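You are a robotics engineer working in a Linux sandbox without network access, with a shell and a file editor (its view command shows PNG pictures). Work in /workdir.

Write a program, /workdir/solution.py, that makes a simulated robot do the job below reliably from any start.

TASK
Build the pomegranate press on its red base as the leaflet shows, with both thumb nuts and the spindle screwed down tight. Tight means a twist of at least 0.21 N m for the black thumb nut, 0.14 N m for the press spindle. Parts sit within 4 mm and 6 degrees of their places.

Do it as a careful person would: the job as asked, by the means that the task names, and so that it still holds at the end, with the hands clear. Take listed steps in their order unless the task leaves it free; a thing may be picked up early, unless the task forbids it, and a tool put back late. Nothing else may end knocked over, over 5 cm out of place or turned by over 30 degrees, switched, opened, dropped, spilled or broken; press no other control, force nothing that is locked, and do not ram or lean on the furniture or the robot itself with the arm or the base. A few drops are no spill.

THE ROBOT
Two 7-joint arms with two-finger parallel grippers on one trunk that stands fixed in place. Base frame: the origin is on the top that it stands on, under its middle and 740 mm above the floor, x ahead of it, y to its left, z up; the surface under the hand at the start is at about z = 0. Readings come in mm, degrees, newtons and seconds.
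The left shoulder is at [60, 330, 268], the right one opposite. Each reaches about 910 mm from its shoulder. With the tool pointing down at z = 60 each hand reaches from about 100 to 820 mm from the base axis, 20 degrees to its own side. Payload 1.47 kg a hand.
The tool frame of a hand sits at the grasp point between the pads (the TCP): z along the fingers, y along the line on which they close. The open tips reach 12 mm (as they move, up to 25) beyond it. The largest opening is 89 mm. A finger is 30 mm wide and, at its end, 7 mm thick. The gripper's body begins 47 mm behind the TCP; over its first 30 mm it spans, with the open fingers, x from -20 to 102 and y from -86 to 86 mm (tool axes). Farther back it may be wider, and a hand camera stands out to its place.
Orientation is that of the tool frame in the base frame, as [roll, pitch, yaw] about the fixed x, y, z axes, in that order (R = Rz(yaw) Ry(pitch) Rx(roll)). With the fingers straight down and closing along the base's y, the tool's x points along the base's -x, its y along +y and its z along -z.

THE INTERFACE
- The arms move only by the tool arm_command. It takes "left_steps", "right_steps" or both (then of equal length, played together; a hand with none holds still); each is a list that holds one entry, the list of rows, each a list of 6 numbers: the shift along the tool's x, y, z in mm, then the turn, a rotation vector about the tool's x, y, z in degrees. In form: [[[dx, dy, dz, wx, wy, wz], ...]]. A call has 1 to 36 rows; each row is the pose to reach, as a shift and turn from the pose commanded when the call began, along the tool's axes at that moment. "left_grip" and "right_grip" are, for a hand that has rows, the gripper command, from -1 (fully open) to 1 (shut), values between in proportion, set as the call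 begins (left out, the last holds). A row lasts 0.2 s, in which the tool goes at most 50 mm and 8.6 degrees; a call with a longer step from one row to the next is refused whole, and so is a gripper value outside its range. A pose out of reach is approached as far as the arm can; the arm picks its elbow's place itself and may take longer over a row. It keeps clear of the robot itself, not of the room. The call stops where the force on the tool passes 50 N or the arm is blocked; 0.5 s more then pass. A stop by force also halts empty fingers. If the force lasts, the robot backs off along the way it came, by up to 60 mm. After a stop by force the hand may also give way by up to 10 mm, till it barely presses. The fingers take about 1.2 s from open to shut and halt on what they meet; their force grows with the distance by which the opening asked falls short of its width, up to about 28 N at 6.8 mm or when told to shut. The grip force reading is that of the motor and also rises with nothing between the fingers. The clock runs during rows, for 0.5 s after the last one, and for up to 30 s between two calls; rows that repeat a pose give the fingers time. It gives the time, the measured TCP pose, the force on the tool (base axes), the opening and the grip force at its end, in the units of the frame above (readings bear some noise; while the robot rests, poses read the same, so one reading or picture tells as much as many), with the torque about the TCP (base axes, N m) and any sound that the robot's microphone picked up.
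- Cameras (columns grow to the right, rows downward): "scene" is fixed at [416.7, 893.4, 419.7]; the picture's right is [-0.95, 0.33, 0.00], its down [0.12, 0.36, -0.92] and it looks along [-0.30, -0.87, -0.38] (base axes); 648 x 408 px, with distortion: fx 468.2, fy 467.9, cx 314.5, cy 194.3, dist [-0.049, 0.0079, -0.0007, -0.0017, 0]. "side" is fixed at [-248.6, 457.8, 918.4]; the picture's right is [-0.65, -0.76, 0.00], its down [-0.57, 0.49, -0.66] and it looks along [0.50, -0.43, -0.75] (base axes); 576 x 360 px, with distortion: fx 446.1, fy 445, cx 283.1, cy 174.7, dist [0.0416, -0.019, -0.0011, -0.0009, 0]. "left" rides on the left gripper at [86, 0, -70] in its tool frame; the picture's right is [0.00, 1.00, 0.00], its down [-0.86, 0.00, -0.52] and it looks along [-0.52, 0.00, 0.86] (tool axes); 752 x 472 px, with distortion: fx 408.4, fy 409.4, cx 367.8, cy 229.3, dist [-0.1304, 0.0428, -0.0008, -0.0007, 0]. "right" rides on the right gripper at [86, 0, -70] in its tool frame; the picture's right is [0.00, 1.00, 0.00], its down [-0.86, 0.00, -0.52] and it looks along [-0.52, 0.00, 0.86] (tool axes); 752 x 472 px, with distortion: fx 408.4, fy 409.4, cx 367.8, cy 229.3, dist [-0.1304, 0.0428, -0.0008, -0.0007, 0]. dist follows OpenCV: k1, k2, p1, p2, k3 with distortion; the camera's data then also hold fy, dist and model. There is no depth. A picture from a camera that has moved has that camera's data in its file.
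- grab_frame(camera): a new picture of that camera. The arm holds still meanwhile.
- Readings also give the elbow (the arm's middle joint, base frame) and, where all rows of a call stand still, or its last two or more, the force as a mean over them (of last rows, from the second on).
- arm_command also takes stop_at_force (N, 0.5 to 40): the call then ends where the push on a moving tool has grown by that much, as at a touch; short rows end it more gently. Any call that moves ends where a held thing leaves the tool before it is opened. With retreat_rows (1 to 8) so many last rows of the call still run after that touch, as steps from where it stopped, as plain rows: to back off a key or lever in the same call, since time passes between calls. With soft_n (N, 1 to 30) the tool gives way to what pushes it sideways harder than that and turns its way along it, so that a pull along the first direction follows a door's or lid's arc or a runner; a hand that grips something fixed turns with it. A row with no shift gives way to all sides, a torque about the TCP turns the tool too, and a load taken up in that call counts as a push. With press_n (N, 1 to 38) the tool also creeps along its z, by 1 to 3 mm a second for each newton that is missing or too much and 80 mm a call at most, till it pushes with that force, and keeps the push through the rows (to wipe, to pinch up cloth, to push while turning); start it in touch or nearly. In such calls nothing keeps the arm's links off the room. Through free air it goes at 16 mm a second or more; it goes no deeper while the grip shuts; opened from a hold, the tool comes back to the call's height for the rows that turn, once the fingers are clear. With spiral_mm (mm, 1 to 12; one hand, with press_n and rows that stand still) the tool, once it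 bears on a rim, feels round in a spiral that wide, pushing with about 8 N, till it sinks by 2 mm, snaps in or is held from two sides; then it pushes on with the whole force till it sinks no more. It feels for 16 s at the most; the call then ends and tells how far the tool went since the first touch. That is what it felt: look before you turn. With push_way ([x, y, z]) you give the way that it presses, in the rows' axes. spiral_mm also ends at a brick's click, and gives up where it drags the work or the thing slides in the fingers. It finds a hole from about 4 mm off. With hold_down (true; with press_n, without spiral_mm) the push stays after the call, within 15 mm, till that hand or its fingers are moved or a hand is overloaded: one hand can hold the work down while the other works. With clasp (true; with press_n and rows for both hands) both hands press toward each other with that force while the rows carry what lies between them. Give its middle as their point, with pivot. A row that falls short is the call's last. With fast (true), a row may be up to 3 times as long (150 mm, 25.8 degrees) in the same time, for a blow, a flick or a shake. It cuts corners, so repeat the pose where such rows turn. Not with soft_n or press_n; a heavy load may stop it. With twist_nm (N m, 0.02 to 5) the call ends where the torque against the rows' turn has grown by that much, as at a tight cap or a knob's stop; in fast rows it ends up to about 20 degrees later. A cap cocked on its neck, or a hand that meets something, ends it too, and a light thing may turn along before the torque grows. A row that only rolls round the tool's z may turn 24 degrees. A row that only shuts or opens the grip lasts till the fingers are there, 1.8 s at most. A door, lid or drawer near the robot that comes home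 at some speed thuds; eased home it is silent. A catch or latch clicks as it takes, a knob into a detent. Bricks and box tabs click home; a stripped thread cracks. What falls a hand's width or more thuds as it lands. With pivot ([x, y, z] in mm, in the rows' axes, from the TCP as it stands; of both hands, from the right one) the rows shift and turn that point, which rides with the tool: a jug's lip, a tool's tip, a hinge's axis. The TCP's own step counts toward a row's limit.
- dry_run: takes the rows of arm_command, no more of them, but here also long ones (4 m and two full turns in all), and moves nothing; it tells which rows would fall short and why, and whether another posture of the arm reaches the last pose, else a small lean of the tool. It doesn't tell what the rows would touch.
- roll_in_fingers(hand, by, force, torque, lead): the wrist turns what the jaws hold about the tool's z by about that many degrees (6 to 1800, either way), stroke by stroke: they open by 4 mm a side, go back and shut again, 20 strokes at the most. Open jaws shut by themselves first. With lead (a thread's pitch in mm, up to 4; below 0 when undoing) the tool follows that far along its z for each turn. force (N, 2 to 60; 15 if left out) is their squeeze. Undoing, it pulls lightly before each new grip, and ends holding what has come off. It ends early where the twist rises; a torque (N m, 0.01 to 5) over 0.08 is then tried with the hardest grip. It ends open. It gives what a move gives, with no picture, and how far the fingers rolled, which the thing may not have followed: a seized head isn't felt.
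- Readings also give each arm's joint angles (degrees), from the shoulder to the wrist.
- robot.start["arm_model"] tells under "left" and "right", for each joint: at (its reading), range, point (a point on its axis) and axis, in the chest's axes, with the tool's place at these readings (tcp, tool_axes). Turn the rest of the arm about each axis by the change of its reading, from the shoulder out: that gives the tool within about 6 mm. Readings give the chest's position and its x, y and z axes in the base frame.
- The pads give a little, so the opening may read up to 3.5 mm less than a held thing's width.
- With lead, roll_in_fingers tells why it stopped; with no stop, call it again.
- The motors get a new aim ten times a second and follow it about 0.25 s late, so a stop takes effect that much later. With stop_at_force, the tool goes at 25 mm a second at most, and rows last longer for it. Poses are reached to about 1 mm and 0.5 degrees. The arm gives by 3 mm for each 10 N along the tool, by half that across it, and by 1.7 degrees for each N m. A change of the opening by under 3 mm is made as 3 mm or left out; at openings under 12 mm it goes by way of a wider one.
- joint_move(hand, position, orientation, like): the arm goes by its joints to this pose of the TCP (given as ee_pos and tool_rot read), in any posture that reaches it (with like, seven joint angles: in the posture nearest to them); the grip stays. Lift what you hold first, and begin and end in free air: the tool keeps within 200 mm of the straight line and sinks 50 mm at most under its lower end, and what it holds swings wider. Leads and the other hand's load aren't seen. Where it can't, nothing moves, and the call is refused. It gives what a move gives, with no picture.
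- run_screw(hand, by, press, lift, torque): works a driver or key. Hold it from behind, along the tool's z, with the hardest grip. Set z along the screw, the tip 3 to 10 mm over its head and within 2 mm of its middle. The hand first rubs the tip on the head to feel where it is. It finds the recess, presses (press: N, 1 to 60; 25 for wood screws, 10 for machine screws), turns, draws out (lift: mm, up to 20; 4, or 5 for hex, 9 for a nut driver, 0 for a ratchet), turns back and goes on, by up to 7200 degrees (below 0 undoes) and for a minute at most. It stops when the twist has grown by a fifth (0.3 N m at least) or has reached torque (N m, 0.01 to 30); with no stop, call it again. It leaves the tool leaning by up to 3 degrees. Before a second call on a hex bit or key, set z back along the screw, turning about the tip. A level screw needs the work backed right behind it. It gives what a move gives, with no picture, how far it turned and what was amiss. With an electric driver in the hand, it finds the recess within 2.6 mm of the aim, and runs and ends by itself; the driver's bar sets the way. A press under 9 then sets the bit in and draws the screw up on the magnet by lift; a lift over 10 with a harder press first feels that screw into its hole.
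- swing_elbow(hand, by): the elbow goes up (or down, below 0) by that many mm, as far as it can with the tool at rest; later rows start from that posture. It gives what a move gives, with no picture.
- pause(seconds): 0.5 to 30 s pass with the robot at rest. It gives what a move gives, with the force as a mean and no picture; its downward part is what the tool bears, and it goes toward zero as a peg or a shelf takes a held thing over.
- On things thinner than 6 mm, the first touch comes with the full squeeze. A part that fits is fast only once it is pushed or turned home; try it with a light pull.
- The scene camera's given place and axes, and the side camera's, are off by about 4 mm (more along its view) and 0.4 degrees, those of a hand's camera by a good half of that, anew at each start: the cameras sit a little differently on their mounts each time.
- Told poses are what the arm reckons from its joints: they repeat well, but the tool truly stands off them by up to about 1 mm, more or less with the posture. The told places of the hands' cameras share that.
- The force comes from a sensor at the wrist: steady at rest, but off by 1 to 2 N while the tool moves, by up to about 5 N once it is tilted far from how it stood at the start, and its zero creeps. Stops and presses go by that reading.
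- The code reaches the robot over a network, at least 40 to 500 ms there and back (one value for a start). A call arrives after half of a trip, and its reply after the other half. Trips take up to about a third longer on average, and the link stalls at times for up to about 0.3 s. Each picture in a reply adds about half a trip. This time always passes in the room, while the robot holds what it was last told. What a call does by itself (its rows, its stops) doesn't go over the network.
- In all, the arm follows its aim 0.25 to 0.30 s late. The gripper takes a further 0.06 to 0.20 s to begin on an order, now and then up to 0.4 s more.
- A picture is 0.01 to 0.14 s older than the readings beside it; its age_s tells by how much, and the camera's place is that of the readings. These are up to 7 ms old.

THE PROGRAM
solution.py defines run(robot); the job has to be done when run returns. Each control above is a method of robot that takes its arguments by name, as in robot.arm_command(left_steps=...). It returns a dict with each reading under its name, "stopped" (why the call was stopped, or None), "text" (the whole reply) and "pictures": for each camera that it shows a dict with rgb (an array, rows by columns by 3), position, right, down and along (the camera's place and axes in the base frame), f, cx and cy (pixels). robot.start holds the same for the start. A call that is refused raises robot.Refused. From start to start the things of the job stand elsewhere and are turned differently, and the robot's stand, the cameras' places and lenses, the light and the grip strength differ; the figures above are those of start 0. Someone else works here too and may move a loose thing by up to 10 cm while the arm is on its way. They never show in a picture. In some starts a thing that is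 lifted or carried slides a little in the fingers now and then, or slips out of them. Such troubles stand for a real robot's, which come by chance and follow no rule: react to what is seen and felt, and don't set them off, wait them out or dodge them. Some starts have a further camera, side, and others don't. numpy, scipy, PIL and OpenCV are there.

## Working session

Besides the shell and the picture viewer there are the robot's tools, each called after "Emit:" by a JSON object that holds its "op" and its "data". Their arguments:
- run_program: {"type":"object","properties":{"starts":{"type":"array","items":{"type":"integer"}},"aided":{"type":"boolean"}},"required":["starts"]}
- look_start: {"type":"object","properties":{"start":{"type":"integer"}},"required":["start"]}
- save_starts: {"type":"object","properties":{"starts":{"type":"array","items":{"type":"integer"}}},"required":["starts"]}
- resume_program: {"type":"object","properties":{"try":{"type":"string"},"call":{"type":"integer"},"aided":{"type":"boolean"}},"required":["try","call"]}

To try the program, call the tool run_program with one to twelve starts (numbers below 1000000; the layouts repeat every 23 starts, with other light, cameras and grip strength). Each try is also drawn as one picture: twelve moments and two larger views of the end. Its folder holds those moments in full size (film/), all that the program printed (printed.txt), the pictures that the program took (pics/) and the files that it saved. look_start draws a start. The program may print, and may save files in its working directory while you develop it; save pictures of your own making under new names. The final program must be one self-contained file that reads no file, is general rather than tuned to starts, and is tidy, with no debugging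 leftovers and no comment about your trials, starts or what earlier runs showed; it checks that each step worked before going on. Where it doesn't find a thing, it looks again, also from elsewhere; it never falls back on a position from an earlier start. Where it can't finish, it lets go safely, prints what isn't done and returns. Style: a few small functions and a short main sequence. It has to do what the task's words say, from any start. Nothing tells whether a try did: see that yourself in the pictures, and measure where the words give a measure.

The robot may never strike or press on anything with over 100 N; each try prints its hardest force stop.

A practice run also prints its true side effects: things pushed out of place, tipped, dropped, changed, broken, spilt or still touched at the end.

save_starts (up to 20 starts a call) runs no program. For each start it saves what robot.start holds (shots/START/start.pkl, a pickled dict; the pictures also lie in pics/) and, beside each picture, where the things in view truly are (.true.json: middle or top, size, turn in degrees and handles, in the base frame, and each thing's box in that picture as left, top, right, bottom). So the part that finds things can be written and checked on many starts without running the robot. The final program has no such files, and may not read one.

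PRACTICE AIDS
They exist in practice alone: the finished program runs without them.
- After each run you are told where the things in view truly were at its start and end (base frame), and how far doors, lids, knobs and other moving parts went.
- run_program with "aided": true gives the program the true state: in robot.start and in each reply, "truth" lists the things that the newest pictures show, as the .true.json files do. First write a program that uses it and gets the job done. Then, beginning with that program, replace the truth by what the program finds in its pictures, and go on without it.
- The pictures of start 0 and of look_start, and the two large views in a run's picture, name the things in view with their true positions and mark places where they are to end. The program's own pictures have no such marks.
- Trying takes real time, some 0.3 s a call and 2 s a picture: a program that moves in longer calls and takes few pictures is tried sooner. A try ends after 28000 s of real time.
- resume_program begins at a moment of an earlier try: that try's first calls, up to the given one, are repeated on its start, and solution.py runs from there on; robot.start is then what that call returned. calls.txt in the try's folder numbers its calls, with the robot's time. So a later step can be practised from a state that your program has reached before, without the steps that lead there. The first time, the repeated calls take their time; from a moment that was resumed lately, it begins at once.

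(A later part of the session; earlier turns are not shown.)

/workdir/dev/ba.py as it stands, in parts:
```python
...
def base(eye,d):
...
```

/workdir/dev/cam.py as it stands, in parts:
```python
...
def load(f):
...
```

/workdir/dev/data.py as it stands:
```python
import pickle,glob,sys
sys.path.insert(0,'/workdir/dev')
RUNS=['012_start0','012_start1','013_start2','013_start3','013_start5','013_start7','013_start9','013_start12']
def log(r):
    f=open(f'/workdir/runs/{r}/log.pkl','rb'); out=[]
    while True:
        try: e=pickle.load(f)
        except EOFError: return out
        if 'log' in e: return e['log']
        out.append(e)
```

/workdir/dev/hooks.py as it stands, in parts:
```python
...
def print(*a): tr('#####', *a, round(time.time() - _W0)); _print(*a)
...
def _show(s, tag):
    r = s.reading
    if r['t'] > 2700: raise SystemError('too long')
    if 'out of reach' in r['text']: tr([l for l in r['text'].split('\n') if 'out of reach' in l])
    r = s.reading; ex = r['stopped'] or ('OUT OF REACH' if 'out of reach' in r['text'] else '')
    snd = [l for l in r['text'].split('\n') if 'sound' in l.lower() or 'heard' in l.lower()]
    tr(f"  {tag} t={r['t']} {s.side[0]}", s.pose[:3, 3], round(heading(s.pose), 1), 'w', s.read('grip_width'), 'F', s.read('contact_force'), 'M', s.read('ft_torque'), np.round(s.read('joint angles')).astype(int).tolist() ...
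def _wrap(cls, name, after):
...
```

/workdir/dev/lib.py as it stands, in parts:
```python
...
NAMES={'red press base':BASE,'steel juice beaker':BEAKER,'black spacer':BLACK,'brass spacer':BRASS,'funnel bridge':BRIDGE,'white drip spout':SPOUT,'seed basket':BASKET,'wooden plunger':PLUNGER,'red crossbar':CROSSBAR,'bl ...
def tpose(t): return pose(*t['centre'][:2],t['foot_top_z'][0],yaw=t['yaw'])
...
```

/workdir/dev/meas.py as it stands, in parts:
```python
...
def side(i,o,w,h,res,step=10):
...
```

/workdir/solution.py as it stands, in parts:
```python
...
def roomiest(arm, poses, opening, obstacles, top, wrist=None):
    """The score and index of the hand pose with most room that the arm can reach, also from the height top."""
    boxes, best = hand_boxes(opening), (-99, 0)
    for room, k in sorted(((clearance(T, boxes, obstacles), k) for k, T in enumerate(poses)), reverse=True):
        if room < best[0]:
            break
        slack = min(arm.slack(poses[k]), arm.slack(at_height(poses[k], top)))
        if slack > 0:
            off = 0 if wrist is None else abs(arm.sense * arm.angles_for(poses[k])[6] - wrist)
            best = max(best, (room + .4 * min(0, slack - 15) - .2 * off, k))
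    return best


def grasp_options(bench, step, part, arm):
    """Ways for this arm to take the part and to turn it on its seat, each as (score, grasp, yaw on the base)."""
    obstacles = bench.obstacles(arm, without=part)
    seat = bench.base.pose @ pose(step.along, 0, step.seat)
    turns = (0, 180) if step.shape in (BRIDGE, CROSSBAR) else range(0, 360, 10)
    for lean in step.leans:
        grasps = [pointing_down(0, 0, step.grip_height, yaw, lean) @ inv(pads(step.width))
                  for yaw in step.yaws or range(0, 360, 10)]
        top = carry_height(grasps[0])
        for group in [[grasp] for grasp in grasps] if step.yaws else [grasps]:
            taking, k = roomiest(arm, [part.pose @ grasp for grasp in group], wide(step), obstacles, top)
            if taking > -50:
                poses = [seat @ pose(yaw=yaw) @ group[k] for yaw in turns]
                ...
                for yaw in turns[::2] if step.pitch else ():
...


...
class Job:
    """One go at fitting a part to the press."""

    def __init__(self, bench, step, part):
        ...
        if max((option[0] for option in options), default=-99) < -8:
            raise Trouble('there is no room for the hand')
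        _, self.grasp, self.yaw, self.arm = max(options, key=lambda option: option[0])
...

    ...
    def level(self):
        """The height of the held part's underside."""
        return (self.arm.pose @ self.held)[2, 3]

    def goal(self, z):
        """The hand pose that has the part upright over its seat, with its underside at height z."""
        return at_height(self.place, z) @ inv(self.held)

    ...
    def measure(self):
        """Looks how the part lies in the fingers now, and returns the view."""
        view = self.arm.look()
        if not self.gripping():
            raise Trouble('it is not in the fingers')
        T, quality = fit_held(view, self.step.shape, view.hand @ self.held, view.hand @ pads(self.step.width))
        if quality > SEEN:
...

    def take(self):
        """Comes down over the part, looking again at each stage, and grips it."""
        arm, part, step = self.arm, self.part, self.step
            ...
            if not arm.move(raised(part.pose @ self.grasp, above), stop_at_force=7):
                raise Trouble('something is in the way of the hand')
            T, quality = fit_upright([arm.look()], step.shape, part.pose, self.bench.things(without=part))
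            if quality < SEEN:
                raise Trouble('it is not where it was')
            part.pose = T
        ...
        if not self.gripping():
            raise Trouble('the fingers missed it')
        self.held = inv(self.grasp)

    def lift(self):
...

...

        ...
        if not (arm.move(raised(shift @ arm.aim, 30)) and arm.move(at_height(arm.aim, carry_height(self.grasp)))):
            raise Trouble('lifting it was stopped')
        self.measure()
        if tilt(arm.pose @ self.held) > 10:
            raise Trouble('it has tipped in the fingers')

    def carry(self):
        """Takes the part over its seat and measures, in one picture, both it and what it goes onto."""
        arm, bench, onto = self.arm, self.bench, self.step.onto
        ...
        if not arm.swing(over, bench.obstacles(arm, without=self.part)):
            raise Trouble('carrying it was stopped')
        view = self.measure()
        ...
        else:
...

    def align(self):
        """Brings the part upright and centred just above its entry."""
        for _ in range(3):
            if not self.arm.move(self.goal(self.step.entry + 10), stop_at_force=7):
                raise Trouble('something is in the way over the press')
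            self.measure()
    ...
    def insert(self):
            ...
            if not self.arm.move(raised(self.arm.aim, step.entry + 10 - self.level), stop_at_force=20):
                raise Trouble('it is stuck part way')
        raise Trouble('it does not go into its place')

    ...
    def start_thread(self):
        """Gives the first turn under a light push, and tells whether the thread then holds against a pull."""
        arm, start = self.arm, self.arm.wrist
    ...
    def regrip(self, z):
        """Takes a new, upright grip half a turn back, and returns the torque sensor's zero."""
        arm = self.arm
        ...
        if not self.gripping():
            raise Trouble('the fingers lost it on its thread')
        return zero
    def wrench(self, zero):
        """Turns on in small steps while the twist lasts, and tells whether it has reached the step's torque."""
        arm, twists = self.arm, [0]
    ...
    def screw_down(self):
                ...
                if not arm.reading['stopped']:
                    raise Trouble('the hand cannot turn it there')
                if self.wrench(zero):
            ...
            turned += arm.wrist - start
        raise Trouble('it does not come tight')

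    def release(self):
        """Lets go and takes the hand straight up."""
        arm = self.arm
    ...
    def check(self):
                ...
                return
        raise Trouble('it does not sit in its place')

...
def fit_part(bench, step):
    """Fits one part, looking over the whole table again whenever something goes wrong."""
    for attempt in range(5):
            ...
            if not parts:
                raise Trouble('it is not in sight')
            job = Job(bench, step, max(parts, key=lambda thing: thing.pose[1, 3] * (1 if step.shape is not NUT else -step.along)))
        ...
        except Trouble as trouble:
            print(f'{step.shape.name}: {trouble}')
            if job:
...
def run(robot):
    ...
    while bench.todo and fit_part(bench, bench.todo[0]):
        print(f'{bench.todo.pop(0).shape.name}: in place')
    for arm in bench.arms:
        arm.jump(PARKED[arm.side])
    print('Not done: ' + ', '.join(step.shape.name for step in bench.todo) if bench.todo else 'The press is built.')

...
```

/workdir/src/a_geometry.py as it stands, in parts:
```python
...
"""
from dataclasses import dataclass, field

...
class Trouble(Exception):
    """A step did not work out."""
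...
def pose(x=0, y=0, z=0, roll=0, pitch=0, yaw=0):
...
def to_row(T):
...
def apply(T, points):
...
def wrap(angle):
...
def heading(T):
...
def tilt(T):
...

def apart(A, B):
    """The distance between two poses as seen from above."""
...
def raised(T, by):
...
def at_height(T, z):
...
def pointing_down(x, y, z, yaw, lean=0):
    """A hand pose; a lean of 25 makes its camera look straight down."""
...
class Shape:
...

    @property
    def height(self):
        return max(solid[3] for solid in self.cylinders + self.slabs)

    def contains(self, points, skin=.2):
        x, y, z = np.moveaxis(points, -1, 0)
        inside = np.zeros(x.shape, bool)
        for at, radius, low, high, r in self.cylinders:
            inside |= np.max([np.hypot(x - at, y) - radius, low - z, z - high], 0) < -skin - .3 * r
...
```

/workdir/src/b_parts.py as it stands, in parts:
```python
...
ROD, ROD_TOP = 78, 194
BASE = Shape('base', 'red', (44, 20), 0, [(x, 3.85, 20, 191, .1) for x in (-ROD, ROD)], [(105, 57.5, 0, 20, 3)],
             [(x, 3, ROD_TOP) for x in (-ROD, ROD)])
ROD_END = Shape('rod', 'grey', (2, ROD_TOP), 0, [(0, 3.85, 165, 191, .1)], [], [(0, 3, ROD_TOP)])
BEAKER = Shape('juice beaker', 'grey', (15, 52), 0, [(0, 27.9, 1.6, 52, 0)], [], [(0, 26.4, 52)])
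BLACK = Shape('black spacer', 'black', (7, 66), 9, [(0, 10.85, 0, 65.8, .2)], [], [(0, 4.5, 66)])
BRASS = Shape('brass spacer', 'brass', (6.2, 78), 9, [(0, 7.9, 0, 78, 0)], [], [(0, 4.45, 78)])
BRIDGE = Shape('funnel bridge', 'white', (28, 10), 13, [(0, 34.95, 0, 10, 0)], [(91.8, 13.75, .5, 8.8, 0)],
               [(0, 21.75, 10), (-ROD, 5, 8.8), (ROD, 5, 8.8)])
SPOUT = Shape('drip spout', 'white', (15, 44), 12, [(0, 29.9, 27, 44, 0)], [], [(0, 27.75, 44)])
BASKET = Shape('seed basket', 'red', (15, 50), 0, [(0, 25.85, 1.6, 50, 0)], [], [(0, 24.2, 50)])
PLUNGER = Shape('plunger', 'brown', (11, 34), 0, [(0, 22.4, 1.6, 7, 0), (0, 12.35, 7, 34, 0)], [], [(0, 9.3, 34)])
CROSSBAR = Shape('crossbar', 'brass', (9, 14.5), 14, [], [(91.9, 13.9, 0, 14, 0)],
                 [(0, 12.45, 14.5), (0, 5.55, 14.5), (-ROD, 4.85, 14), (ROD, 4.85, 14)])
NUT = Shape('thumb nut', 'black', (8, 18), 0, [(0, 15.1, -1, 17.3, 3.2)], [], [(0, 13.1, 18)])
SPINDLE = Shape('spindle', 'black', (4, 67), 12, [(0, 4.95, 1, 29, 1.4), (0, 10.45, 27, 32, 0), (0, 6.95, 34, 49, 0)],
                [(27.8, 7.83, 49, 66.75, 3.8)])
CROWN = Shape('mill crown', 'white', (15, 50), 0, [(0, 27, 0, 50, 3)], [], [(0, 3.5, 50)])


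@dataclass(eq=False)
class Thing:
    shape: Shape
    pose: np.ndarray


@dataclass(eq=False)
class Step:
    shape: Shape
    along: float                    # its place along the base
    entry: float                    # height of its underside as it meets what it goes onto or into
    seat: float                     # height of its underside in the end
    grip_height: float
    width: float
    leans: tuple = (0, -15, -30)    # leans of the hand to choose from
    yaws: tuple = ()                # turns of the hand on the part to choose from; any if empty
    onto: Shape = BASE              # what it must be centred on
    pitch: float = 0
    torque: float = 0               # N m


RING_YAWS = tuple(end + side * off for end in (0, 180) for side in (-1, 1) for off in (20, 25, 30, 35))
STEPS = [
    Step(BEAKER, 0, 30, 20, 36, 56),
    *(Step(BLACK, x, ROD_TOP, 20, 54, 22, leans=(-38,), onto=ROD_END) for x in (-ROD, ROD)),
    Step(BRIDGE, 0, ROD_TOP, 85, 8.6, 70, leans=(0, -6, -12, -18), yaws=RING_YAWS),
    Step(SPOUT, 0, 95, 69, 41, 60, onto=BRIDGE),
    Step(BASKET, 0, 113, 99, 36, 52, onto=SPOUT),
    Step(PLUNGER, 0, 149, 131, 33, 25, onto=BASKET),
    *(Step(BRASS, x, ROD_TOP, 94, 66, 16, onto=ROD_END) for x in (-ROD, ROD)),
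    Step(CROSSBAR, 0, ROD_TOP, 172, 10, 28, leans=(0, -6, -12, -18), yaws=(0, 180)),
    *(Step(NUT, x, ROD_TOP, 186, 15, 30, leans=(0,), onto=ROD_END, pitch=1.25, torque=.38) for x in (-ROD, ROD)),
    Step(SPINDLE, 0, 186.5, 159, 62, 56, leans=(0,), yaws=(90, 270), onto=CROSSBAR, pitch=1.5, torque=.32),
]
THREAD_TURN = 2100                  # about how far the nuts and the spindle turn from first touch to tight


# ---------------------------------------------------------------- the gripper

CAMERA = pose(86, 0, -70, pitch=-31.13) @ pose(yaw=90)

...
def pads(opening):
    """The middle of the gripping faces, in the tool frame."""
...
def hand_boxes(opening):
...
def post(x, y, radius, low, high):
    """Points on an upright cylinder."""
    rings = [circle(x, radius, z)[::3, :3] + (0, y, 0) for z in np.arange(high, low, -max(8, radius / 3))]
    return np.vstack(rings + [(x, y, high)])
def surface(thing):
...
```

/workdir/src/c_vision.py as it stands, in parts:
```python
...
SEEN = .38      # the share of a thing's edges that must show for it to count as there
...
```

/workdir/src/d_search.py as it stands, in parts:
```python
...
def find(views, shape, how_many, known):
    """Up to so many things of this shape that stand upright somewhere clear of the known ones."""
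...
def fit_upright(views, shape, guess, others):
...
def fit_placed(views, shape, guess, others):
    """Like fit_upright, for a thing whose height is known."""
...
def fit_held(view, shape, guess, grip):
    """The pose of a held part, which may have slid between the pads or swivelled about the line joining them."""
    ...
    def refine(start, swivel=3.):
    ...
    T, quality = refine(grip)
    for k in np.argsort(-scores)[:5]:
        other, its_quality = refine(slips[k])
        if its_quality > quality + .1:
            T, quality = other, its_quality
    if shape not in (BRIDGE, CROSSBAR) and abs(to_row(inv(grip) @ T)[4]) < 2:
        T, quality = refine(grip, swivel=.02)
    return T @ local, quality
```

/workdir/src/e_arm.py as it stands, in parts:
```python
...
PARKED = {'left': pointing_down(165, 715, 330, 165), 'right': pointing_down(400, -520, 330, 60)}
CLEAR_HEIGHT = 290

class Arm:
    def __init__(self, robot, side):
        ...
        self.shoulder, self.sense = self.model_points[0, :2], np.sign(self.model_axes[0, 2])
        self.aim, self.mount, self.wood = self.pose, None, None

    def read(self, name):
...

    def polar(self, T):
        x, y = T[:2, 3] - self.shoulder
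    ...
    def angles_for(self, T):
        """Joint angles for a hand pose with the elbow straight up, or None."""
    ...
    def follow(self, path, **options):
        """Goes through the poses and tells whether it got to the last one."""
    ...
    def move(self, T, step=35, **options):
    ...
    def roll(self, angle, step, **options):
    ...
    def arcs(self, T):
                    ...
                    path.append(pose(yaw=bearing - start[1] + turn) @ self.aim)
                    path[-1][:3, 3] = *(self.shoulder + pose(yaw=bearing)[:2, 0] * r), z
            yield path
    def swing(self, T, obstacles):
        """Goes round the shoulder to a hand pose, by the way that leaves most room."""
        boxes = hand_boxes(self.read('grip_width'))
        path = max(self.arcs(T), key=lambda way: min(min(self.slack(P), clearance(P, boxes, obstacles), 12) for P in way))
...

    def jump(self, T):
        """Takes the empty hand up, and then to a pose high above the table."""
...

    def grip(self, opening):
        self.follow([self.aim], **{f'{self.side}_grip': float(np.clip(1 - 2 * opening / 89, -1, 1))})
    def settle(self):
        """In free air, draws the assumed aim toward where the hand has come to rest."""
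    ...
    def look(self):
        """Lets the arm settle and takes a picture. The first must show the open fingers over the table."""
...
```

```bash
cd /workdir; cp -r src tmp/src_016; python3 - <<'E'
def sub(p,a,b,n=1):
    s=open(p).read(); assert s.count(a)>=1,(p,a); open(p,'w').write(s.replace(a,b) if n==0 else s.replace(a,b,n))
p='src/a_geometry.py'
sub(p,"from dataclasses import","from contextlib import suppress\nfrom dataclasses import")
sub(p,'''def apart(A, B):''','''def direction(angle):
    return np.array([np.cos(np.radians(angle)), np.sin(np.radians(angle))])


def apart(A, B):''')
p='src/b_parts.py'
s=open(p).read()
a=s.index("@dataclass(eq=False)\nclass Step"); b=s.index("\n\n# ---------------------------------------------------------------- the gripper")
s=s[:a]+'''@dataclass(eq=False)
class Step:
    shape: Shape
    along: float                    # its place along the base
    entry: float                    # height of its underside as it meets what it goes onto or into
    seat: float                     # height of its underside in the end
    grip_height: float
    width: float
    onto: Shape = None              # what it is centred on by sight, unless it hides that from the camera
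    leans: tuple = (0, -15, -30)    # leans of the hand to choose from
    yaws: tuple = ()                # turns of the hand on the part to choose from; any if empty
    play: float = 16                # how much wider than the part the fingers open for it
    pitch: float = 0                # of its thread
    torque: float = 0               # N m

    @property
    def rest(self):
        """The height of its underside when it has been set down, before any turning."""
        return self.seat + self.pitch * THREAD_TURN / 360


THREAD_TURN = 2100                  # about how far the nuts and the spindle turn from first touch to tight
BAR_LEANS = (0, -6, -12, -18)
RING_YAWS = tuple(end + side * off for end in (0, 180) for side in (-1, 1) for off in (20, 25, 30, 35))
STEPS = [
    Step(BEAKER, 0, 30, 20, 36, 56, BASE),
    *(Step(BLACK, x, ROD_TOP, 20, 54, 22, ROD_END, leans=(-38,)) for x in (-ROD, ROD)),
    Step(BRIDGE, 0, ROD_TOP, 85, 7, 70, BASE, leans=BAR_LEANS, yaws=RING_YAWS),
    Step(SPOUT, 0, 95, 69, 40, 60, BRIDGE),
    Step(BASKET, 0, 113, 99, 36, 52, SPOUT),
    Step(PLUNGER, 0, 149, 131, 31.5, 25, BASKET),
    *(Step(BRASS, x, ROD_TOP, 94, 66, 16, ROD_END) for x in (-ROD, ROD)),
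    Step(CROSSBAR, 0, ROD_TOP, 172, 8, 28, leans=BAR_LEANS, yaws=(0, 180), play=11),
    *(Step(NUT, x, ROD_TOP, 186, 14, 30, ROD_END, leans=(0,), pitch=1.25, torque=.38) for x in (-ROD, ROD)),
    Step(SPINDLE, 0, 186.5, 159, 59, 56, CROSSBAR, leans=(0,), yaws=(90, 270), pitch=1.5, torque=.32),
]
'''+s[b:]
s=s.replace("[], [(0, 3.5, 50)])\n","[], [(0, 3.5, 50)])\nBARS = (BRIDGE, CROSSBAR)\n")
s=s.replace("np.arange(high, low, -max(8, radius / 3))","np.arange(high, low, -np.clip(radius / 3, 8, 20))")
open(p,'w').write(s)

p='src/d_search.py'
sub(p,'''    for k in np.argsort(-scores)[:5]:
        other, its_quality = refine(slips[k])
''','''    for start in [raised(grip, -down) for down in (4, 7, 10)] + [slips[k] for k in np.argsort(-scores)[:5]]:
        other, its_quality = refine(start)
''')
sub(p,'''    if shape not in (BRIDGE, CROSSBAR) and abs(to_row(inv(grip) @ T)[4]) < 2:
        T, quality = refine(grip, swivel=.02)
''','''    if shape not in BARS and abs(to_row(inv(grip) @ T)[4]) < 2:
        T[:3, :3] = grip[:3, :3]
        T, quality = refine(T, swivel=.02)
''')

p='src/e_arm.py'
sub(p,"self.aim, self.mount, self.wood = self.pose, None, None","self.aim, self.mount, self.wood, self.mishaps = self.pose, None, None, []")
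sub(p,'''    def polar(self, T):''','''    @property
    def force(self):
        return np.array(self.read('contact_force'))

    def mishaps_near(self, T):
        return sum(apart(T, P) < 45 and abs(wrap(heading(T) - heading(P))) < 40 for P in self.mishaps)

    def polar(self, T):''')
sub(p,"pose(yaw=bearing)[:2, 0] * r","direction(bearing) * r")
s=open(p).read(); a=s.index("    def jump(self, T):"); b=s.index("    def grip(self")
s=s[:a]+'''    def drawn_in(self, T):
        """A hand pose made so high and near the shoulder that a swing from there passes over everything."""
        radius, bearing = self.polar(T)
        return pose(*direction(bearing) * min(0, CLEAR_RADIUS - radius), max(0, CLEAR_HEIGHT - T[2, 3])) @ T

    def is_at(self, T):
        return norm(to_row(inv(self.aim) @ T)) < 3

    def move_joints(self, T):
        angles = self.angles_for(T)
        like = {} if angles is None else {'like': np.r_[angles[:6], angles[6].clip(-170, 170)].tolist()}
        turn = Rotation.from_matrix(T[:3, :3]).as_euler('xyz', degrees=True)
        try:
            self.reading = self.robot.joint_move(hand=self.side, position=T[:3, 3].tolist(),
                                                 orientation=turn.tolist(), **like)
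            self.aim = self.pose if self.reading['stopped'] else T
        except self.robot.Refused:
            self.swing(T, np.zeros((0, 3)))

    def jump(self, T):
        """Takes the empty hand from one pose high above the table to another."""
        if self.is_at(T):
            return
        for go, P in (self.move, self.drawn_in(self.aim)), (self.move_joints, self.drawn_in(T)), (self.move, T):
            if not self.is_at(P):
                go(P)
            if norm(self.pose[:3, 3] - P[:3, 3]) > 15:
                raise Trouble(f'the {self.side} arm did not get where it was sent')

'''+s[b:]
s=s.replace("CLEAR_HEIGHT = 290","CLEAR_HEIGHT, CLEAR_RADIUS = 290, 490")
open(p,'w').write(s)
E
cat > src/f_bench.py <<'E'


# ---------------------------------------------------------------- the bench

SURVEY = {'right': [(220, 0, 150), (420, 0, 130), (230, -200, 150), (380, -300, 90)],
          'left': [(220, 130, 180), (420, 150, 180), (350, 370, 180)]}
SURVEY_SHIFTS = [(0, 0), (45, 40), (-30, -45)]
SEARCH_ORDER = [BRIDGE, CROSSBAR, SPOUT, BASKET, BLACK, BRASS, PLUNGER, NUT, SPINDLE, BEAKER]
ACROSS, ASLANT = (90, -90, 60, -60), (45, -45, 135, -135)
TRUNK = np.vstack([post(0, 0, 58, 0, 80), post(35, 0, 42, 0, 115), post(0, 0, 30, 0, 500)])


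class Bench:
    """The two arms and what is known to stand on the table."""

    def __init__(self, robot):
        self.arms = [Arm(robot, 'right'), Arm(robot, 'left')]
        self.todo, self.base, self.built, self.loose = list(STEPS), None, [], []
        self.surveys, self.leaflet_foot = 0, 0
        self.inspector = None       # the arm that measured the press last

    def other(self, arm):
        return self.arms[arm is self.arms[0]]

    def use(self, arm):
        """Sends the other arm out of the way."""
        self.other(arm).jump(PARKED[self.other(arm).side])

    def things(self):
        return [self.base, *self.built, *self.loose]

    def parts(self, shape):
        return [thing for thing in self.loose if thing.shape is shape]

    def needed(self, shape):
        return sum(step.shape is shape for step in self.todo)

    def seat(self, step):
        return self.base.pose @ pose(step.along, 0, step.seat)

    def obstacles(self, arm):
        """Points that this arm has to keep clear of."""
        leaflet = [(self.leaflet_foot + .72 * z, self.base.pose[1, 3] + aside, z + 5)
                   for z in range(0, 270, 15) for aside in range(-280, 270, 20)]
        columns = [post(*arm.shoulder, 60, 0, 330), post(*self.other(arm).shoulder, 145, 0, 700)]
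        return np.vstack([TRUNK, leaflet, *columns, *map(surface, self.things())])

    def move_press(self, shift):
        for thing in [self.base, *self.built]:
            thing.pose = shift @ thing.pose

    def check_press(self, views):
        """Refines where the press is, by its crossbar once that is on, and tells whether it is still about there."""
        mark = next((thing for thing in self.built if thing.shape is CROSSBAR), self.base)
        T, quality = fit_placed(views, mark.shape, mark.pose, [thing for thing in self.built if thing is not mark])
        if quality > SEEN:
            self.move_press(T @ inv(mark.pose))
        return quality > SEEN

    def find_press(self, views):
        found = find(views, BASE, 1, [])
        if not found:
            raise Trouble('the base is not in sight')
        poses = [pose(*found[0].pose[:2, 3], yaw=heading(found[0].pose) + yaw) for yaw in (0, 180)]
        self.base = self.base or Thing(BASE, poses[0])
        self.move_press(min(poses, key=lambda T: abs(wrap(heading(T) - heading(self.base.pose)))) @ inv(self.base.pose))

    def survey(self):
        """Looks over the table with both hands, from other places each time, and finds the base and loose parts."""
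        dx, dy = SURVEY_SHIFTS[self.surveys % len(SURVEY_SHIFTS)]
        self.surveys, self.inspector, views = self.surveys + 1, None, []
        for arm in self.arms[::-1]:
            self.use(arm)
            for x, y, yaw in SURVEY[arm.side]:
                arm.jump(pointing_down(x + dx, y + dy, 300, yaw, 25))
                views.append(arm.look())
        if not (self.base and self.check_press(views)):
            self.find_press(views)
        self.loose = []
        for shape in filter(self.needed, SEARCH_ORDER):
            self.loose += find(views, shape, self.needed(shape), self.things())
        self.loose += find(views, CROWN, 2, self.things())
        # The leaflet leans back from behind the farthest thing in front of the base.
        x, y = self.base.pose[:2, 3]
        ahead = [thing.pose[0, 3] for thing in self.loose if abs(thing.pose[1, 3] - y) < 190]
        self.leaflet_foot = max(self.leaflet_foot, max([x + 100, *ahead]) + 35)

    def look_at_press(self, arm, yaws):
        self.use(arm)
        poses = [pointing_down(*self.base.pose[:2, 3], 300, heading(self.base.pose) + yaw, 8) for yaw in yaws]
        arm.jump(max(poses, key=lambda T: min(arm.slack(T), 10)))
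        return arm.look()

    def inspect(self, arm):
        """Measures the press with the hand that is to work on it."""
        if self.inspector is not arm and not self.check_press([self.look_at_press(arm, ACROSS)]):
            raise Trouble('the press is not where it was')
        self.inspector = arm
E
cat > src/g_job.py <<'E'


# ---------------------------------------------------------------- planning a grasp

def carry_height(grasp):
    return max(230 + grasp[2, 3], 255)


def roomiest(arm, poses, opening, obstacles, top, wrist=None):
    """The score and index of the hand pose with most room that the arm can reach, also from the height top."""
    boxes, best = hand_boxes(opening), (-np.inf, None)
    for room, k in sorted(((clearance(T, boxes, obstacles), k) for k, T in enumerate(poses)), reverse=True):
        if room <= max(best[0], -8):
            break
        slack = min(arm.slack(poses[k]), arm.slack(at_height(poses[k], top)))
        if slack > 0:
            off = 0 if wrist is None else abs(arm.sense * arm.angles_for(poses[k])[6] - wrist)
            best = max(best, (room + .4 * min(0, slack - 15) - .2 * off - 6 * arm.mishaps_near(poses[k]), k))
    return best


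def grasp_options(bench, step, part, arm):
    """Ways for this arm to take the part and to turn it on its seat, each as (score, grasp, yaw on the base)."""
    obstacles = bench.obstacles(arm)
    turns = (0, 180) if step.shape in BARS else range(0, 360, 10)
    for lean in step.leans:
        grasps = [pointing_down(0, 0, step.grip_height, yaw, lean) @ inv(pads(step.width))
                  for yaw in step.yaws or range(0, 360, 10)]
        top = carry_height(grasps[0])
        for group in [[grasp] for grasp in grasps] if step.yaws else [grasps]:
            taking, k = roomiest(arm, [part.pose @ grasp for grasp in group], step.width + step.play, obstacles, top)
            if k is None:
                continue
            poses = [bench.seat(step) @ pose(yaw=yaw) @ group[k] for yaw in turns]
            placing, i = roomiest(arm, poses, step.width + 10, obstacles, top, -130 if step.pitch else None)
            if step.pitch:
                placing = min(placing, *(clearance(T, hand_boxes(step.width), obstacles) for T in poses[::2]))
            if i is not None:
                yield min(taking, placing + 8) - .1 * abs(lean) + (arm is bench.inspector), group[k], turns[i]


# ---------------------------------------------------------------- handling one part

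class Job:
    """One go at fitting a part to the press."""

    def __init__(self, bench, step):
        if not bench.parts(step.shape):
            raise Trouble('it is not in sight')
        self.bench, self.step = bench, step
        self.part = min(bench.parts(step.shape), key=lambda thing: apart(thing.pose, bench.seat(step)))
        bench.loose.remove(self.part)
        options = [(*option, arm) for arm in bench.arms if bench.other(arm).polar(self.part.pose)[0] > 270
                   for option in grasp_options(bench, step, self.part, arm)]
        if not options:
            raise Trouble('there is no room for the hand')
        _, self.grasp, self.yaw, self.arm = max(options, key=lambda option: option[0])
        self.top = carry_height(self.grasp)
        self.held = None            # the part's pose in the tool frame while it is gripped
        self.place = None           # the pose that it is to have, as seen from above
        self.fitted = False

    @property
    def level(self):
        """The height of the held part's underside."""
        return (self.arm.pose @ self.held)[2, 3]

    @property
    def slant(self):
        return tilt(self.arm.pose @ self.held)

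    def goal(self, z):
        """The hand pose that has the part upright over its seat, with its underside at height z."""
        return at_height(self.place, z) @ inv(self.held)

    def gripping(self):
        return abs(self.arm.read('grip_width') - self.step.width) < 4.5

    def measure(self):
        """Looks how the part lies in the fingers now, and returns the view."""
        view = self.arm.look()
        if not self.gripping():
            raise Trouble('it is not in the fingers')
        T, quality = fit_held(view, self.step.shape, view.hand @ self.held, view.hand @ pads(self.step.width))
        if quality > SEEN:
            self.held = inv(view.hand) @ T
        return view

    def take(self):
        """Comes down over the part, looking again at each stage, and grips it."""
        arm, part, step = self.arm, self.part, self.step
        arm.jump(at_height(part.pose @ self.grasp, self.top))
        arm.grip(step.width + step.play)
        for above in (step.shape.height - step.grip_height + 55, 28, 0):
            if not arm.move(raised(part.pose @ self.grasp, above), stop_at_force=7):
                raise Trouble('something is in the way of the hand')
            T, quality = fit_upright([arm.look()], step.shape, part.pose, self.bench.things())
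            if quality < SEEN:
                raise Trouble('it is not where it was')
            part.pose = T
        arm.move(part.pose @ self.grasp)
        arm.grip(0)
        if not self.gripping():
            raise Trouble('the fingers missed it')
        self.held = inv(self.grasp)

    def sidestep(self):
        """The shift that lets hand and part rise with most room, for they may be under the arm's own shoulder."""
        arm, obstacles = self.arm, self.bench.obstacles(self.arm)
        corners = surface(Thing(self.step.shape, np.eye(4)))
        box = np.column_stack([corners.min(0).clip(None, 0), corners.max(0)]).reshape(1, 6)
        shoulder, boxes = np.vstack([obstacles, post(*arm.shoulder, 90, 130, 350)]), hand_boxes(self.step.width)

        def room(shift):
            way = [at_height(shift @ arm.aim, z) for z in np.linspace(arm.aim[2, 3] + 30, self.top, 6)]
            return min(min(clearance(T @ self.held, box, shoulder), clearance(T, boxes, obstacles), arm.slack(T), 10)
                       for T in way) - norm(shift[:3, 3]) / 20

        return max([pose()] + [pose(*direction(a) * d) for a in range(0, 360, 45) for d in (25, 50)], key=room)

    def lift(self):
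        arm = self.arm
        if not (arm.move(raised(arm.aim, 35), step=10) and arm.move(raised(self.sidestep() @ arm.aim, 30))
                and arm.move(at_height(arm.aim, self.top))):
            raise Trouble('lifting it was stopped')
        self.measure()
        if self.slant > 10 or arm.pose[2, 3] - self.level > self.grasp[2, 3] + 4.5:
            raise Trouble('it has slid in the fingers')

    def carry(self):
        """Takes the part over its seat and measures, in one picture, both it and what it goes onto."""
        arm, bench, onto = self.arm, self.bench, self.step.onto
        self.place = at_height(bench.seat(self.step), 0) @ pose(yaw=self.yaw)
        if not arm.swing(at_height(self.place @ self.grasp, self.top), bench.obstacles(arm)):
            raise Trouble('carrying it was stopped')
        view = self.measure()
        if self.slant > 10:
            raise Trouble('it has tipped in the fingers')
        if onto:
            guess = next((thing.pose for thing in bench.built if thing.shape is onto), self.place)
            others = [thing for thing in bench.built if thing.shape is not onto]
            T, quality = fit_placed([view], onto, guess, [Thing(self.step.shape, view.hand @ self.held), *others])
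            if quality < SEEN:
                raise Trouble('the press is not where it was')
            self.place = pose(*T[:2, 3], yaw=heading(T if onto is BASE else self.place))

    def align(self):
        """Brings the part upright and centred just above its entry."""
        for _ in range(3):
            if not self.arm.move(self.goal(self.step.entry + 10), stop_at_force=7):
                raise Trouble('something is in the way over the press')
            self.measure()
            off = to_row(inv(self.place) @ self.arm.pose @ self.held)
            if norm(off[:2]) < 1 and norm(off[3:]) < .8:
                return

    def feel_round(self, z):
        """Slides the part in a small spiral, pressing it lightly on the edge that it has met at height z."""
        self.arm.move(self.goal(z + 1))
        spiral = [pose(*direction(30 * k) * (.4 + .04 * k)) @ self.goal(z - 1.2) for k in range(36)]
        self.arm.follow(spiral, stop_at_force=6)

    def enter(self, z):
        """Lowers the part past an edge to height z. A bar that catches at one end tips rather than pushes back."""
        bar = self.step.shape in BARS
        for _ in range(3):
            went = self.arm.move(self.goal(z), stop_at_force=5)
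            if bar or not went:
                self.measure()
            if went and not (bar and self.slant > 1.3):
                return True
            self.feel_round(self.level + bar * ROD * np.radians(self.slant))
        return False

    def set_down(self, idle):
        """Lowers the part the rest of the way, yielding if it binds, and tells whether it rests at its height."""
        arm, rest = self.arm, self.step.rest
        for _ in range(4):
            if self.level > rest + 20:
                arm.move(raised(arm.aim, rest + 5 - self.level), stop_at_force=10)
            if arm.move(raised(arm.aim, rest - 7 - self.level), stop_at_force=5):
                return False
            if abs(self.level - rest) < 2.2:
                return True
            arm.move(raised(arm.aim, 1.5))
            arm.move(pose(*((arm.force - idle)[:2] / 4).clip(-1, 1)) @ arm.aim)
            self.measure()
        return False

    def insert(self):
        """Puts the part onto its rods or into its hole. The rods have a second edge a little below their tips."""
        step = self.step
        stages = sorted({max(step.entry - depth, step.rest + 3) for depth in (6, 13)}, reverse=True)
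        for _ in range(4):
            self.align()
            idle = self.arm.force
            if all(map(self.enter, stages)) and self.set_down(idle) and (not step.pitch or self.start_thread()):
                return
            if not self.arm.move(raised(self.arm.aim, step.entry + 10 - self.level), stop_at_force=20):
                raise Trouble('it is stuck part way')
        raise Trouble('it does not go into its place')

    def turn_about_part(self, angle, **options):
        centre = pose(*(self.arm.aim @ self.held)[:2, 3])
        turns = np.linspace(0, angle, int(abs(angle) / 8) + 2)[1:]
        return self.arm.follow([centre @ pose(yaw=-a) @ inv(centre) @ self.arm.aim for a in turns], **options)

    def start_thread(self):
        """Gives the first turn under a light push, and tells whether the thread then holds against a pull."""
        arm, start = self.arm, self.arm.wrist
        downward = arm.pose[:3, :3].T @ (0, 0, -1)
        self.turn_about_part(100 - start, press_n=4, push_way=downward.tolist(), twist_nm=.2)
        arm.aim = at_height(arm.aim, arm.pose[2, 3] - 2.5)
        pressed = arm.pose[2, 3]
        arm.move(raised(arm.aim, 6), step=2)
        if arm.pose[2, 3] - pressed < 1.5:
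            return arm.move(raised(arm.aim, -3.5))
        arm.move(raised(arm.aim, 5))
        self.turn_about_part(start - arm.wrist)
        return False

    def regrip(self, z):
        """Takes a new, upright grip half a turn back, and returns the torque sensor's zero."""
        arm = self.arm
        arm.grip(self.step.width + 14)
        arm.roll(-180, 22.5)
        arm.settle()
        self.held = inv(self.grasp)
        arm.move(pointing_down(*self.place[:2, 3], z + self.grasp[2, 3], heading(arm.aim)))
        zero = arm.read('ft_torque')[2]
        arm.grip(0)
        if not self.gripping():
            raise Trouble('the fingers lost it on its thread')
        return zero

    def wrench(self, zero):
        """Turns on in small steps while the twist lasts, and tells whether it has reached the step's torque."""
        arm, twists = self.arm, [0]
        while arm.wrist < 155 and (len(twists) < 5 or max(twists[-3:]) > .08):
            arm.roll(3 if twists[-1] < .17 else 1.5, 3)
            twists.append(arm.read('ft_torque')[2] - zero)
            if twists[-1] > self.step.torque:
                return True
        return False

    def screw_down(self):
        arm, step = self.arm, self.step
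        turned, zero, tight = 220, 0, False
        while not tight:
            if turned > 2 * THREAD_TURN:
                raise Trouble('it does not come tight')
            if arm.wrist > 20:
                zero = self.regrip(max(step.seat, step.rest - step.pitch * turned / 360))
            start, far = arm.wrist, turned < THREAD_TURN - 500
            if not arm.roll(max(90 - start, 30), 22.5 if far else 5, twist_nm=.2 if far else .1):
                if not arm.reading['stopped']:
                    raise Trouble('the hand cannot turn it there')
                tight = self.wrench(zero)
            turned += max(arm.wrist - start, 30)
        if turned < THREAD_TURN - 700:
            raise Trouble('it binds before it is down')

    def release(self):
        """Lets go and takes the hand straight up."""
        arm = self.arm
        if self.held is not None:
            self.part.pose, self.held = arm.pose @ self.held, None
            arm.grip(self.step.width + (6 if self.step.shape is PLUNGER else 10))
        if arm.aim[2, 3] < CLEAR_HEIGHT - 3:
            arm.move(raised(arm.aim, 30), step=15)
            arm.move(at_height(arm.aim, max(arm.aim[2, 3], CLEAR_HEIGHT)))
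        arm.grip(89)

    def put_back(self):
        """After trouble, returns the part, if it is still held and comes free, to where it was taken from."""
        arm, origin = self.arm, self.part.pose
        arm.mishaps.append(arm.pose)
        if self.held is not None and self.gripping():
            back = origin @ (inv(self.held) if tilt(origin @ self.grasp @ self.held) < 15 else self.grasp)
            arm.move(at_height(arm.aim, self.top), stop_at_force=20)
            if not arm.reading['stopped']:
                arm.swing(at_height(origin @ self.grasp, self.top), self.bench.obstacles(arm))
                arm.move(raised(back, 50), stop_at_force=8)
                arm.move(raised(back, -3), stop_at_force=6)
        self.release()

    def run(self):
        self.bench.inspect(self.arm)
        self.take()
        self.lift()
        self.carry()
        self.insert()
        if self.step.pitch:
            self.screw_down()
        self.release()
        self.fitted = True

    def check(self):
        """Looks whether the part has stayed in its place, and then counts it as part of the press."""
        bench, step = self.bench, self.step
        guess = pose(*bench.seat(step)[:3, 3], yaw=heading(self.part.pose))
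        for yaws in ACROSS, ASLANT:
            view = bench.look_at_press(self.arm, yaws)
            self.part.pose, quality = fit_placed([view], step.shape, guess, bench.things())
            if quality > SEEN and apart(self.part.pose, guess) < 3.5:
                bench.built.append(self.part)
                bench.inspector = self.arm if yaws is ACROSS and bench.check_press([view]) else None
                return
        raise Trouble('it does not sit in its place')


# ---------------------------------------------------------------- the main sequence

def fit_part(bench, step):
    """Fits one part, looking over the whole table again whenever something goes wrong."""
    job = None
    for attempt in range(6):
        try:
            if attempt or not bench.parts(step.shape):
                bench.survey()
            if not (job and job.fitted and len(bench.parts(step.shape)) < bench.needed(step.shape)):
                job = Job(bench, step)
                job.run()
            job.check()
            return True
        except Trouble as trouble:
            print(f'{step.shape.name}: {trouble}')
            if job:
                job.put_back()
    return False


def run(robot):
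    bench = Bench(robot)
    while bench.todo and fit_part(bench, bench.todo[0]):
        print(f'{bench.todo.pop(0).shape.name}: in place')
    for arm in bench.arms:
        with suppress(Trouble):
            arm.jump(PARKED[arm.side])
    print('Not done: ' + ', '.join(step.shape.name for step in bench.todo) if bench.todo else 'The press is built.')
E
cat > dev/t_plan.py <<'E'
from lib import *
import json,time
def truth(s):
    T={}
    for f in glob.glob(f'/workdir/shots/{s}/pics/*.true.json'):
        for t in json.load(open(f))['things']: T[t['name'],tuple(t['centre'])]=t
    return list(T.values())
def one(s):
    class Rb: start=pickle.load(open(f'/workdir/shots/{s}/start.pkl','rb'))
    b=Bench(Rb); ts=[Thing(NAMES[t['name']],tpose(t)) for t in truth(s) if t['name'] in NAMES]
    b.base=[t for t in ts if t.shape is BASE][0]; b.loose=[t for t in ts if t.shape is not BASE]; out=[]
    if heading(b.base.pose)>0: b.base.pose=b.base.pose@pose(yaw=180)
    x,y=b.base.pose[:2,3]; b.leaflet_foot=max([x+100]+[t.pose[0,3] for t in b.loose if abs(t.pose[1,3]-y)<190])+35
    for st in STEPS:
        if not b.parts(st.shape): out.append(st.shape.name[:5]+' ?'); continue
        p=min(b.parts(st.shape),key=lambda t:apart(t.pose,b.seat(st))); b.loose.remove(p)
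        o=[(*x,a) for a in b.arms if b.other(a).polar(p.pose)[0]>270 for x in grasp_options(b,st,p,a)]
        if o:
            sc,g,y,a=max(o,key=lambda x:x[0]); b.inspector=a
            out.append(f"{st.shape.name.split()[-1][:2]} {a.side[0]}{round(tilt(g@pose(pitch=180)))}:{sc:.0f}"+('!' if sc<0 else ''))
        else: out.append(st.shape.name[:5]+' NONE')
        p.pose=b.seat(st); b.built.append(p)
    print(s,b.base.pose[:2,3],round(heading(b.base.pose)),' '.join(out),flush=True)
if __name__=='__main__':
    for s in map(int,sys.argv[1:]): one(s)
E
(python3 dev/t_plan.py $(seq 0 11) > tmp/p1.txt 2>&1 & python3 dev/t_plan.py $(seq 12 22) > tmp/p2.txt 2>&1; wait); cat tmp/p1.txt tmp/p2.txt
```

```text
0 [236.  93.] -89 be r30:15 sp r38:10 sp r38:17 br l12:14 sp r0:14 ba r0:15 pl l15:8 sp r0:17 sp r0:18 cr l6:16 nu l0:8 nu l0:11 sp r0:20
1 [255. 122.] -90 be r30:15 sp r38:11 sp r38:17 br l6:16 sp l0:15 ba l0:21 pl l0:13 sp r0:17 sp r0:18 cr l0:17 nu l0:6 nu l0:13 sp r0:20
2 [245. 104.] -84 be r30:15 sp r38:17 sp r38:17 br l6:16 sp r0:14 ba r15:18 pl l15:8 sp r0:17 sp r0:18 cr l0:17 nu l0:10 nu r0:7 sp r0:16
3 [308. 170.] -101 be r0:15 sp r38:17 sp r38:17 br l6:15 sp l0:15 ba l0:21 pl l15:9 sp r0:17 sp r0:18 cr l12:15 nu l0:5 nu l0:9 sp r0:20
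4 [242. 111.] -86 be r0:17 sp r38:17 sp r38:17 br l6:15 sp r0:14 ba r0:7 pl l0:12 sp r0:17 sp r0:18 cr l6:15 nu l0:12 nu l0:8 sp r0:20
5 [244. 113.] -95 be r30:15 sp r38:17 sp r38:17 br l12:13 sp r0:14 ba r0:20 pl l15:8 sp r0:17 sp r0:18 cr l12:15 nu l0:13 nu r0:12 sp r0:21
6 [256.  89.] -94 be r30:15 sp r38:17 sp r38:17 br l12:12 sp r0:14 ba r0:20 pl l0:12 sp r0:17 sp r0:18 cr l12:15 nu l0:13 nu l0:10 spind NONE
7 [256.  90.] -101 be r30:15 sp r38:17 sp r38:17 br l6:15 sp r0:14 ba l15:17 pl l15:9 sp r0:17 sp r0:18 cr l12:15 nu l0:13 nu l0:11 sp r0:18
8 [240.  94.] -97 be r30:15 sp r38:12 sp r38:17 br l6:16 sp r0:14 ba r15:18 pl l15:8 sp r0:17 sp r0:18 cr l0:17 nu l0:10 nu r0:12 sp r0:21
9 [241. 117.] -88 be r30:15 sp r38:17 sp r38:17 br l12:14 sp r0:14 ba l15:16 pl l15:9 sp r0:17 sp r0:18 cr l12:15 nu l0:6 nu r0:12 sp r0:18
10 [375. 130.] -90 be r0:20 sp r38:17 sp r38:17 br l6:16 sp l0:15 ba l0:21 pl l15:9 sp r0:17 sp r0:18 cr l0:17 nu l0:10 nu l0:8 sp r0:20
11 [267. 111.] -89 be r30:15 sp r38:15 sp r38:17 br l6:16 sp r0:14 ba r0:21 pl l0:12 sp r0:17 sp r0:18 cr l0:17 nu l0:8 nu l0:10 sp r0:20
12 [297. 148.] -96 be r30:15 sp r38:17 sp r38:17 br l6:16 sp l0:15 ba l15:18 pl l15:9 sp r0:17 sp r0:18 cr l12:15 nu l0:13 nu l0:7 sp r0:20
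13 [253.  86.] -91 be r30:15 sp r38:17 sp r38:17 br l6:16 sp r0:14 ba r15:17 pl l30:6 sp r0:17 sp r0:18 cr l0:17 nu l0:13 nu l0:13 sp r0:15
14 [243. 141.] -91 be r30:15 sp r38:17 sp r38:17 br l6:15 sp r0:14 ba l0:16 pl l15:9 sp r0:17 sp r0:18 cr l0:17 nu l0:9 nu l0:13 sp r0:15
15 [254. 115.] -81 be r0:20 sp r38:17 sp r38:17 br l0:14 sp r0:14 ba r15:18 pl l15:8 sp r0:17 sp r0:18 cr r18:15 nu l0:12 nu l0:11 sp r0:19
16 [251.  97.] -84 be r30:15 sp r38:17 sp r38:17 br l6:16 sp r0:14 ba l0:20 pl l15:9 sp r0:17 sp r0:18 cr l0:17 nu l0:8 nu l0:13 sp r0:15
17 [248. 135.] -100 be l0:20 sp l38:17 sp l38:17 br l12:14 sp r0:14 ba r15:18 pl l0:12 sp r0:17 sp r0:18 cr l12:15 nu l0:7 nu l0:13 sp r0:20
18 [270. 128.] -93 be r30:15 sp r38:17 sp r38:17 br l6:16 sp r0:14 ba r0:19 pl l15:8 sp r0:17 sp r0:18 cr l6:-0! nu l0:2 nu r0:4 sp r0:18
19 [241. 108.] -95 be r0:20 sp r38:17 sp r38:17 br l6:16 sp r0:14 ba l0:17 pl l15:9 sp r0:17 sp r0:18 cr l0:17 nu l0:9 nu l0:13 sp r0:20
20 [232. 113.] -91 be r30:15 sp r38:5 sp r38:14 br l6:4 sp l0:15 ba l0:11 pl l15:9 sp r0:17 sp r0:18 cr l18:-2! nu l0:12 nu r0:8 sp r0:21
21 [241. 138.] -93 be r30:15 sp r38:11 sp r38:17 br l6:15 sp l0:15 ba l0:17 pl l15:9 sp r0:17 sp r0:18 cr l0:17 nu l0:10 nu l0:13 sp r0:17
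22 [234. 139.] -87 be r30:15 sp r38:17 sp r38:17 br l6:16 sp r0:14 ba r0:21 pl r0:13 sp r15:17 sp r0:18 cr l0:17 nu l0:12 nu l0:13 sp r0:10
```

```bash
cd /workdir; cat > dev/t_x.py <<'E'
from t_plan import *
def dbg(s,shape):
    class Rb: start=pickle.load(open(f'/workdir/shots/{s}/start.pkl','rb'))
    b=Bench(Rb); ts=[Thing(NAMES[t['name']],tpose(t)) for t in truth(s) if t['name'] in NAMES]
    b.base=[t for t in ts if t.shape is BASE][0]; b.loose=[t for t in ts if t.shape is not BASE]
    if heading(b.base.pose)>0: b.base.pose=b.base.pose@pose(yaw=180)
    x,y=b.base.pose[:2,3]; b.leaflet_foot=max([x+100]+[t.pose[0,3] for t in b.loose if abs(t.pose[1,3]-y)<190])+35
    for st in STEPS:
        p=min(b.parts(st.shape),key=lambda t:apart(t.pose,b.seat(st))); b.loose.remove(p)
        if st.shape is shape:
            print(s,p.pose[:3,3],heading(p.pose),'foot',b.leaflet_foot)
            for a in b.arms:
                if b.other(a).polar(p.pose)[0]<270: continue
                ob=b.obstacles(a)
                for lean in st.leans:
                    for yaw in st.yaws:
                        g=pointing_down(0,0,st.grip_height,yaw,lean)@inv(pads(st.width)); T=p.pose@g; bx=hand_boxes(st.width+st.play)
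                        near=ob[norm(ob-T[:3,3],axis=1)<330]; P=apply(inv(T),near)[:,None]; o=np.maximum(bx[:,::2]-P,P-bx[:,1::2]); d=norm(o.clip(0),axis=2)+o.max(2).clip(None,0); i,j=np.unravel_index(d.argmin(),d.shape)
                        print('  ',a.side,lean,yaw,'slack',round(a.slack(T)),round(a.slack(at_height(T,carry_height(g)))),'room',d.min().round(1),near[i],'box',j)
            return
        p.pose=b.seat(st); b.built.append(p)
dbg(6,SPINDLE); dbg(18,CROSSBAR); dbg(20,CROSSBAR)
E
python3 dev/t_x.py
```

```text
6 [ 255. -331.   12.] -94.0 foot 415.0
   right 0 90 slack -11 -11 room 24.6 [ 119.94 -332.87  170.  ] box 11
   right 0 270 slack 0 69 room 78.6 [ 119.94 -332.87  190.  ] box 10
18 [267. 285.  14.] -2.0 foot 405.0
   left 0 0 slack -5 -5 room 0.3 [264.51 220.21  93.8 ] box 7
   left 0 180 slack 2 70 room 0.3 [264.51 220.21  93.8 ] box 3
   left -6 0 slack -19 -3 room 0.3 [264.51 220.21  93.8 ] box 7
   left -6 180 slack 21 73 room 0.3 [264.51 220.21  93.8 ] box 3
   left -12 0 slack -41 -1 room 0.3 [264.51 220.21  93.8 ] box 7
   left -12 180 slack 27 72 room 0.4 [264.51 220.21  93.8 ] box 3
   left -18 0 slack -62 1 room 5.4 [260.88 216.68  93.8 ] box 7
   left -18 180 slack 32 69 room 0.6 [278.24 219.49  93.8 ] box 3
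20 [362. 331.  14.] 2.0 foot 383.0
   right 0 0 slack -99 -99 room 9.5 [383. 313.   5.] box 4
   right 0 180 slack -99 -99 room -8.2 [458.6 333.  110. ] box 11
   right -6 0 slack 18 -99 room 10.4 [383. 313.   5.] box 4
   right -6 180 slack -99 -99 room -12.9 [458.6 333.  110. ] box 11
   right -12 0 slack 27 -99 room 11.8 [383. 313.   5.] box 4
   right -12 180 slack -99 -99 room -7.3 [469.4 333.  125. ] box 12
   right -18 0 slack 33 -99 room 13.3 [383. 313.   5.] box 4
   right -18 180 slack -99 -99 room -0.6 [469.4 333.  125. ] box 12
   left 0 0 slack -13 -13 room 9.5 [383. 313.   5.] box 4
   left 0 180 slack 12 59 room -8.2 [458.6 333.  110. ] box 11
   left -6 0 slack -13 -13 room 10.4 [383. 313.   5.] box 4
   left -6 180 slack 20 64 room -12.9 [458.6 333.  110. ] box 11
   left -12 0 slack -11 -13 room 11.8 [383. 313.   5.] box 4
   left -12 180 slack 28 70 room -7.3 [469.4 333.  125. ] box 12
   left -18 0 slack -17 -12 room 13.3 [383. 313.   5.] box 4
   left -18 180 slack 35 73 room -0.6 [469.4 333.  125. ] box 12
```

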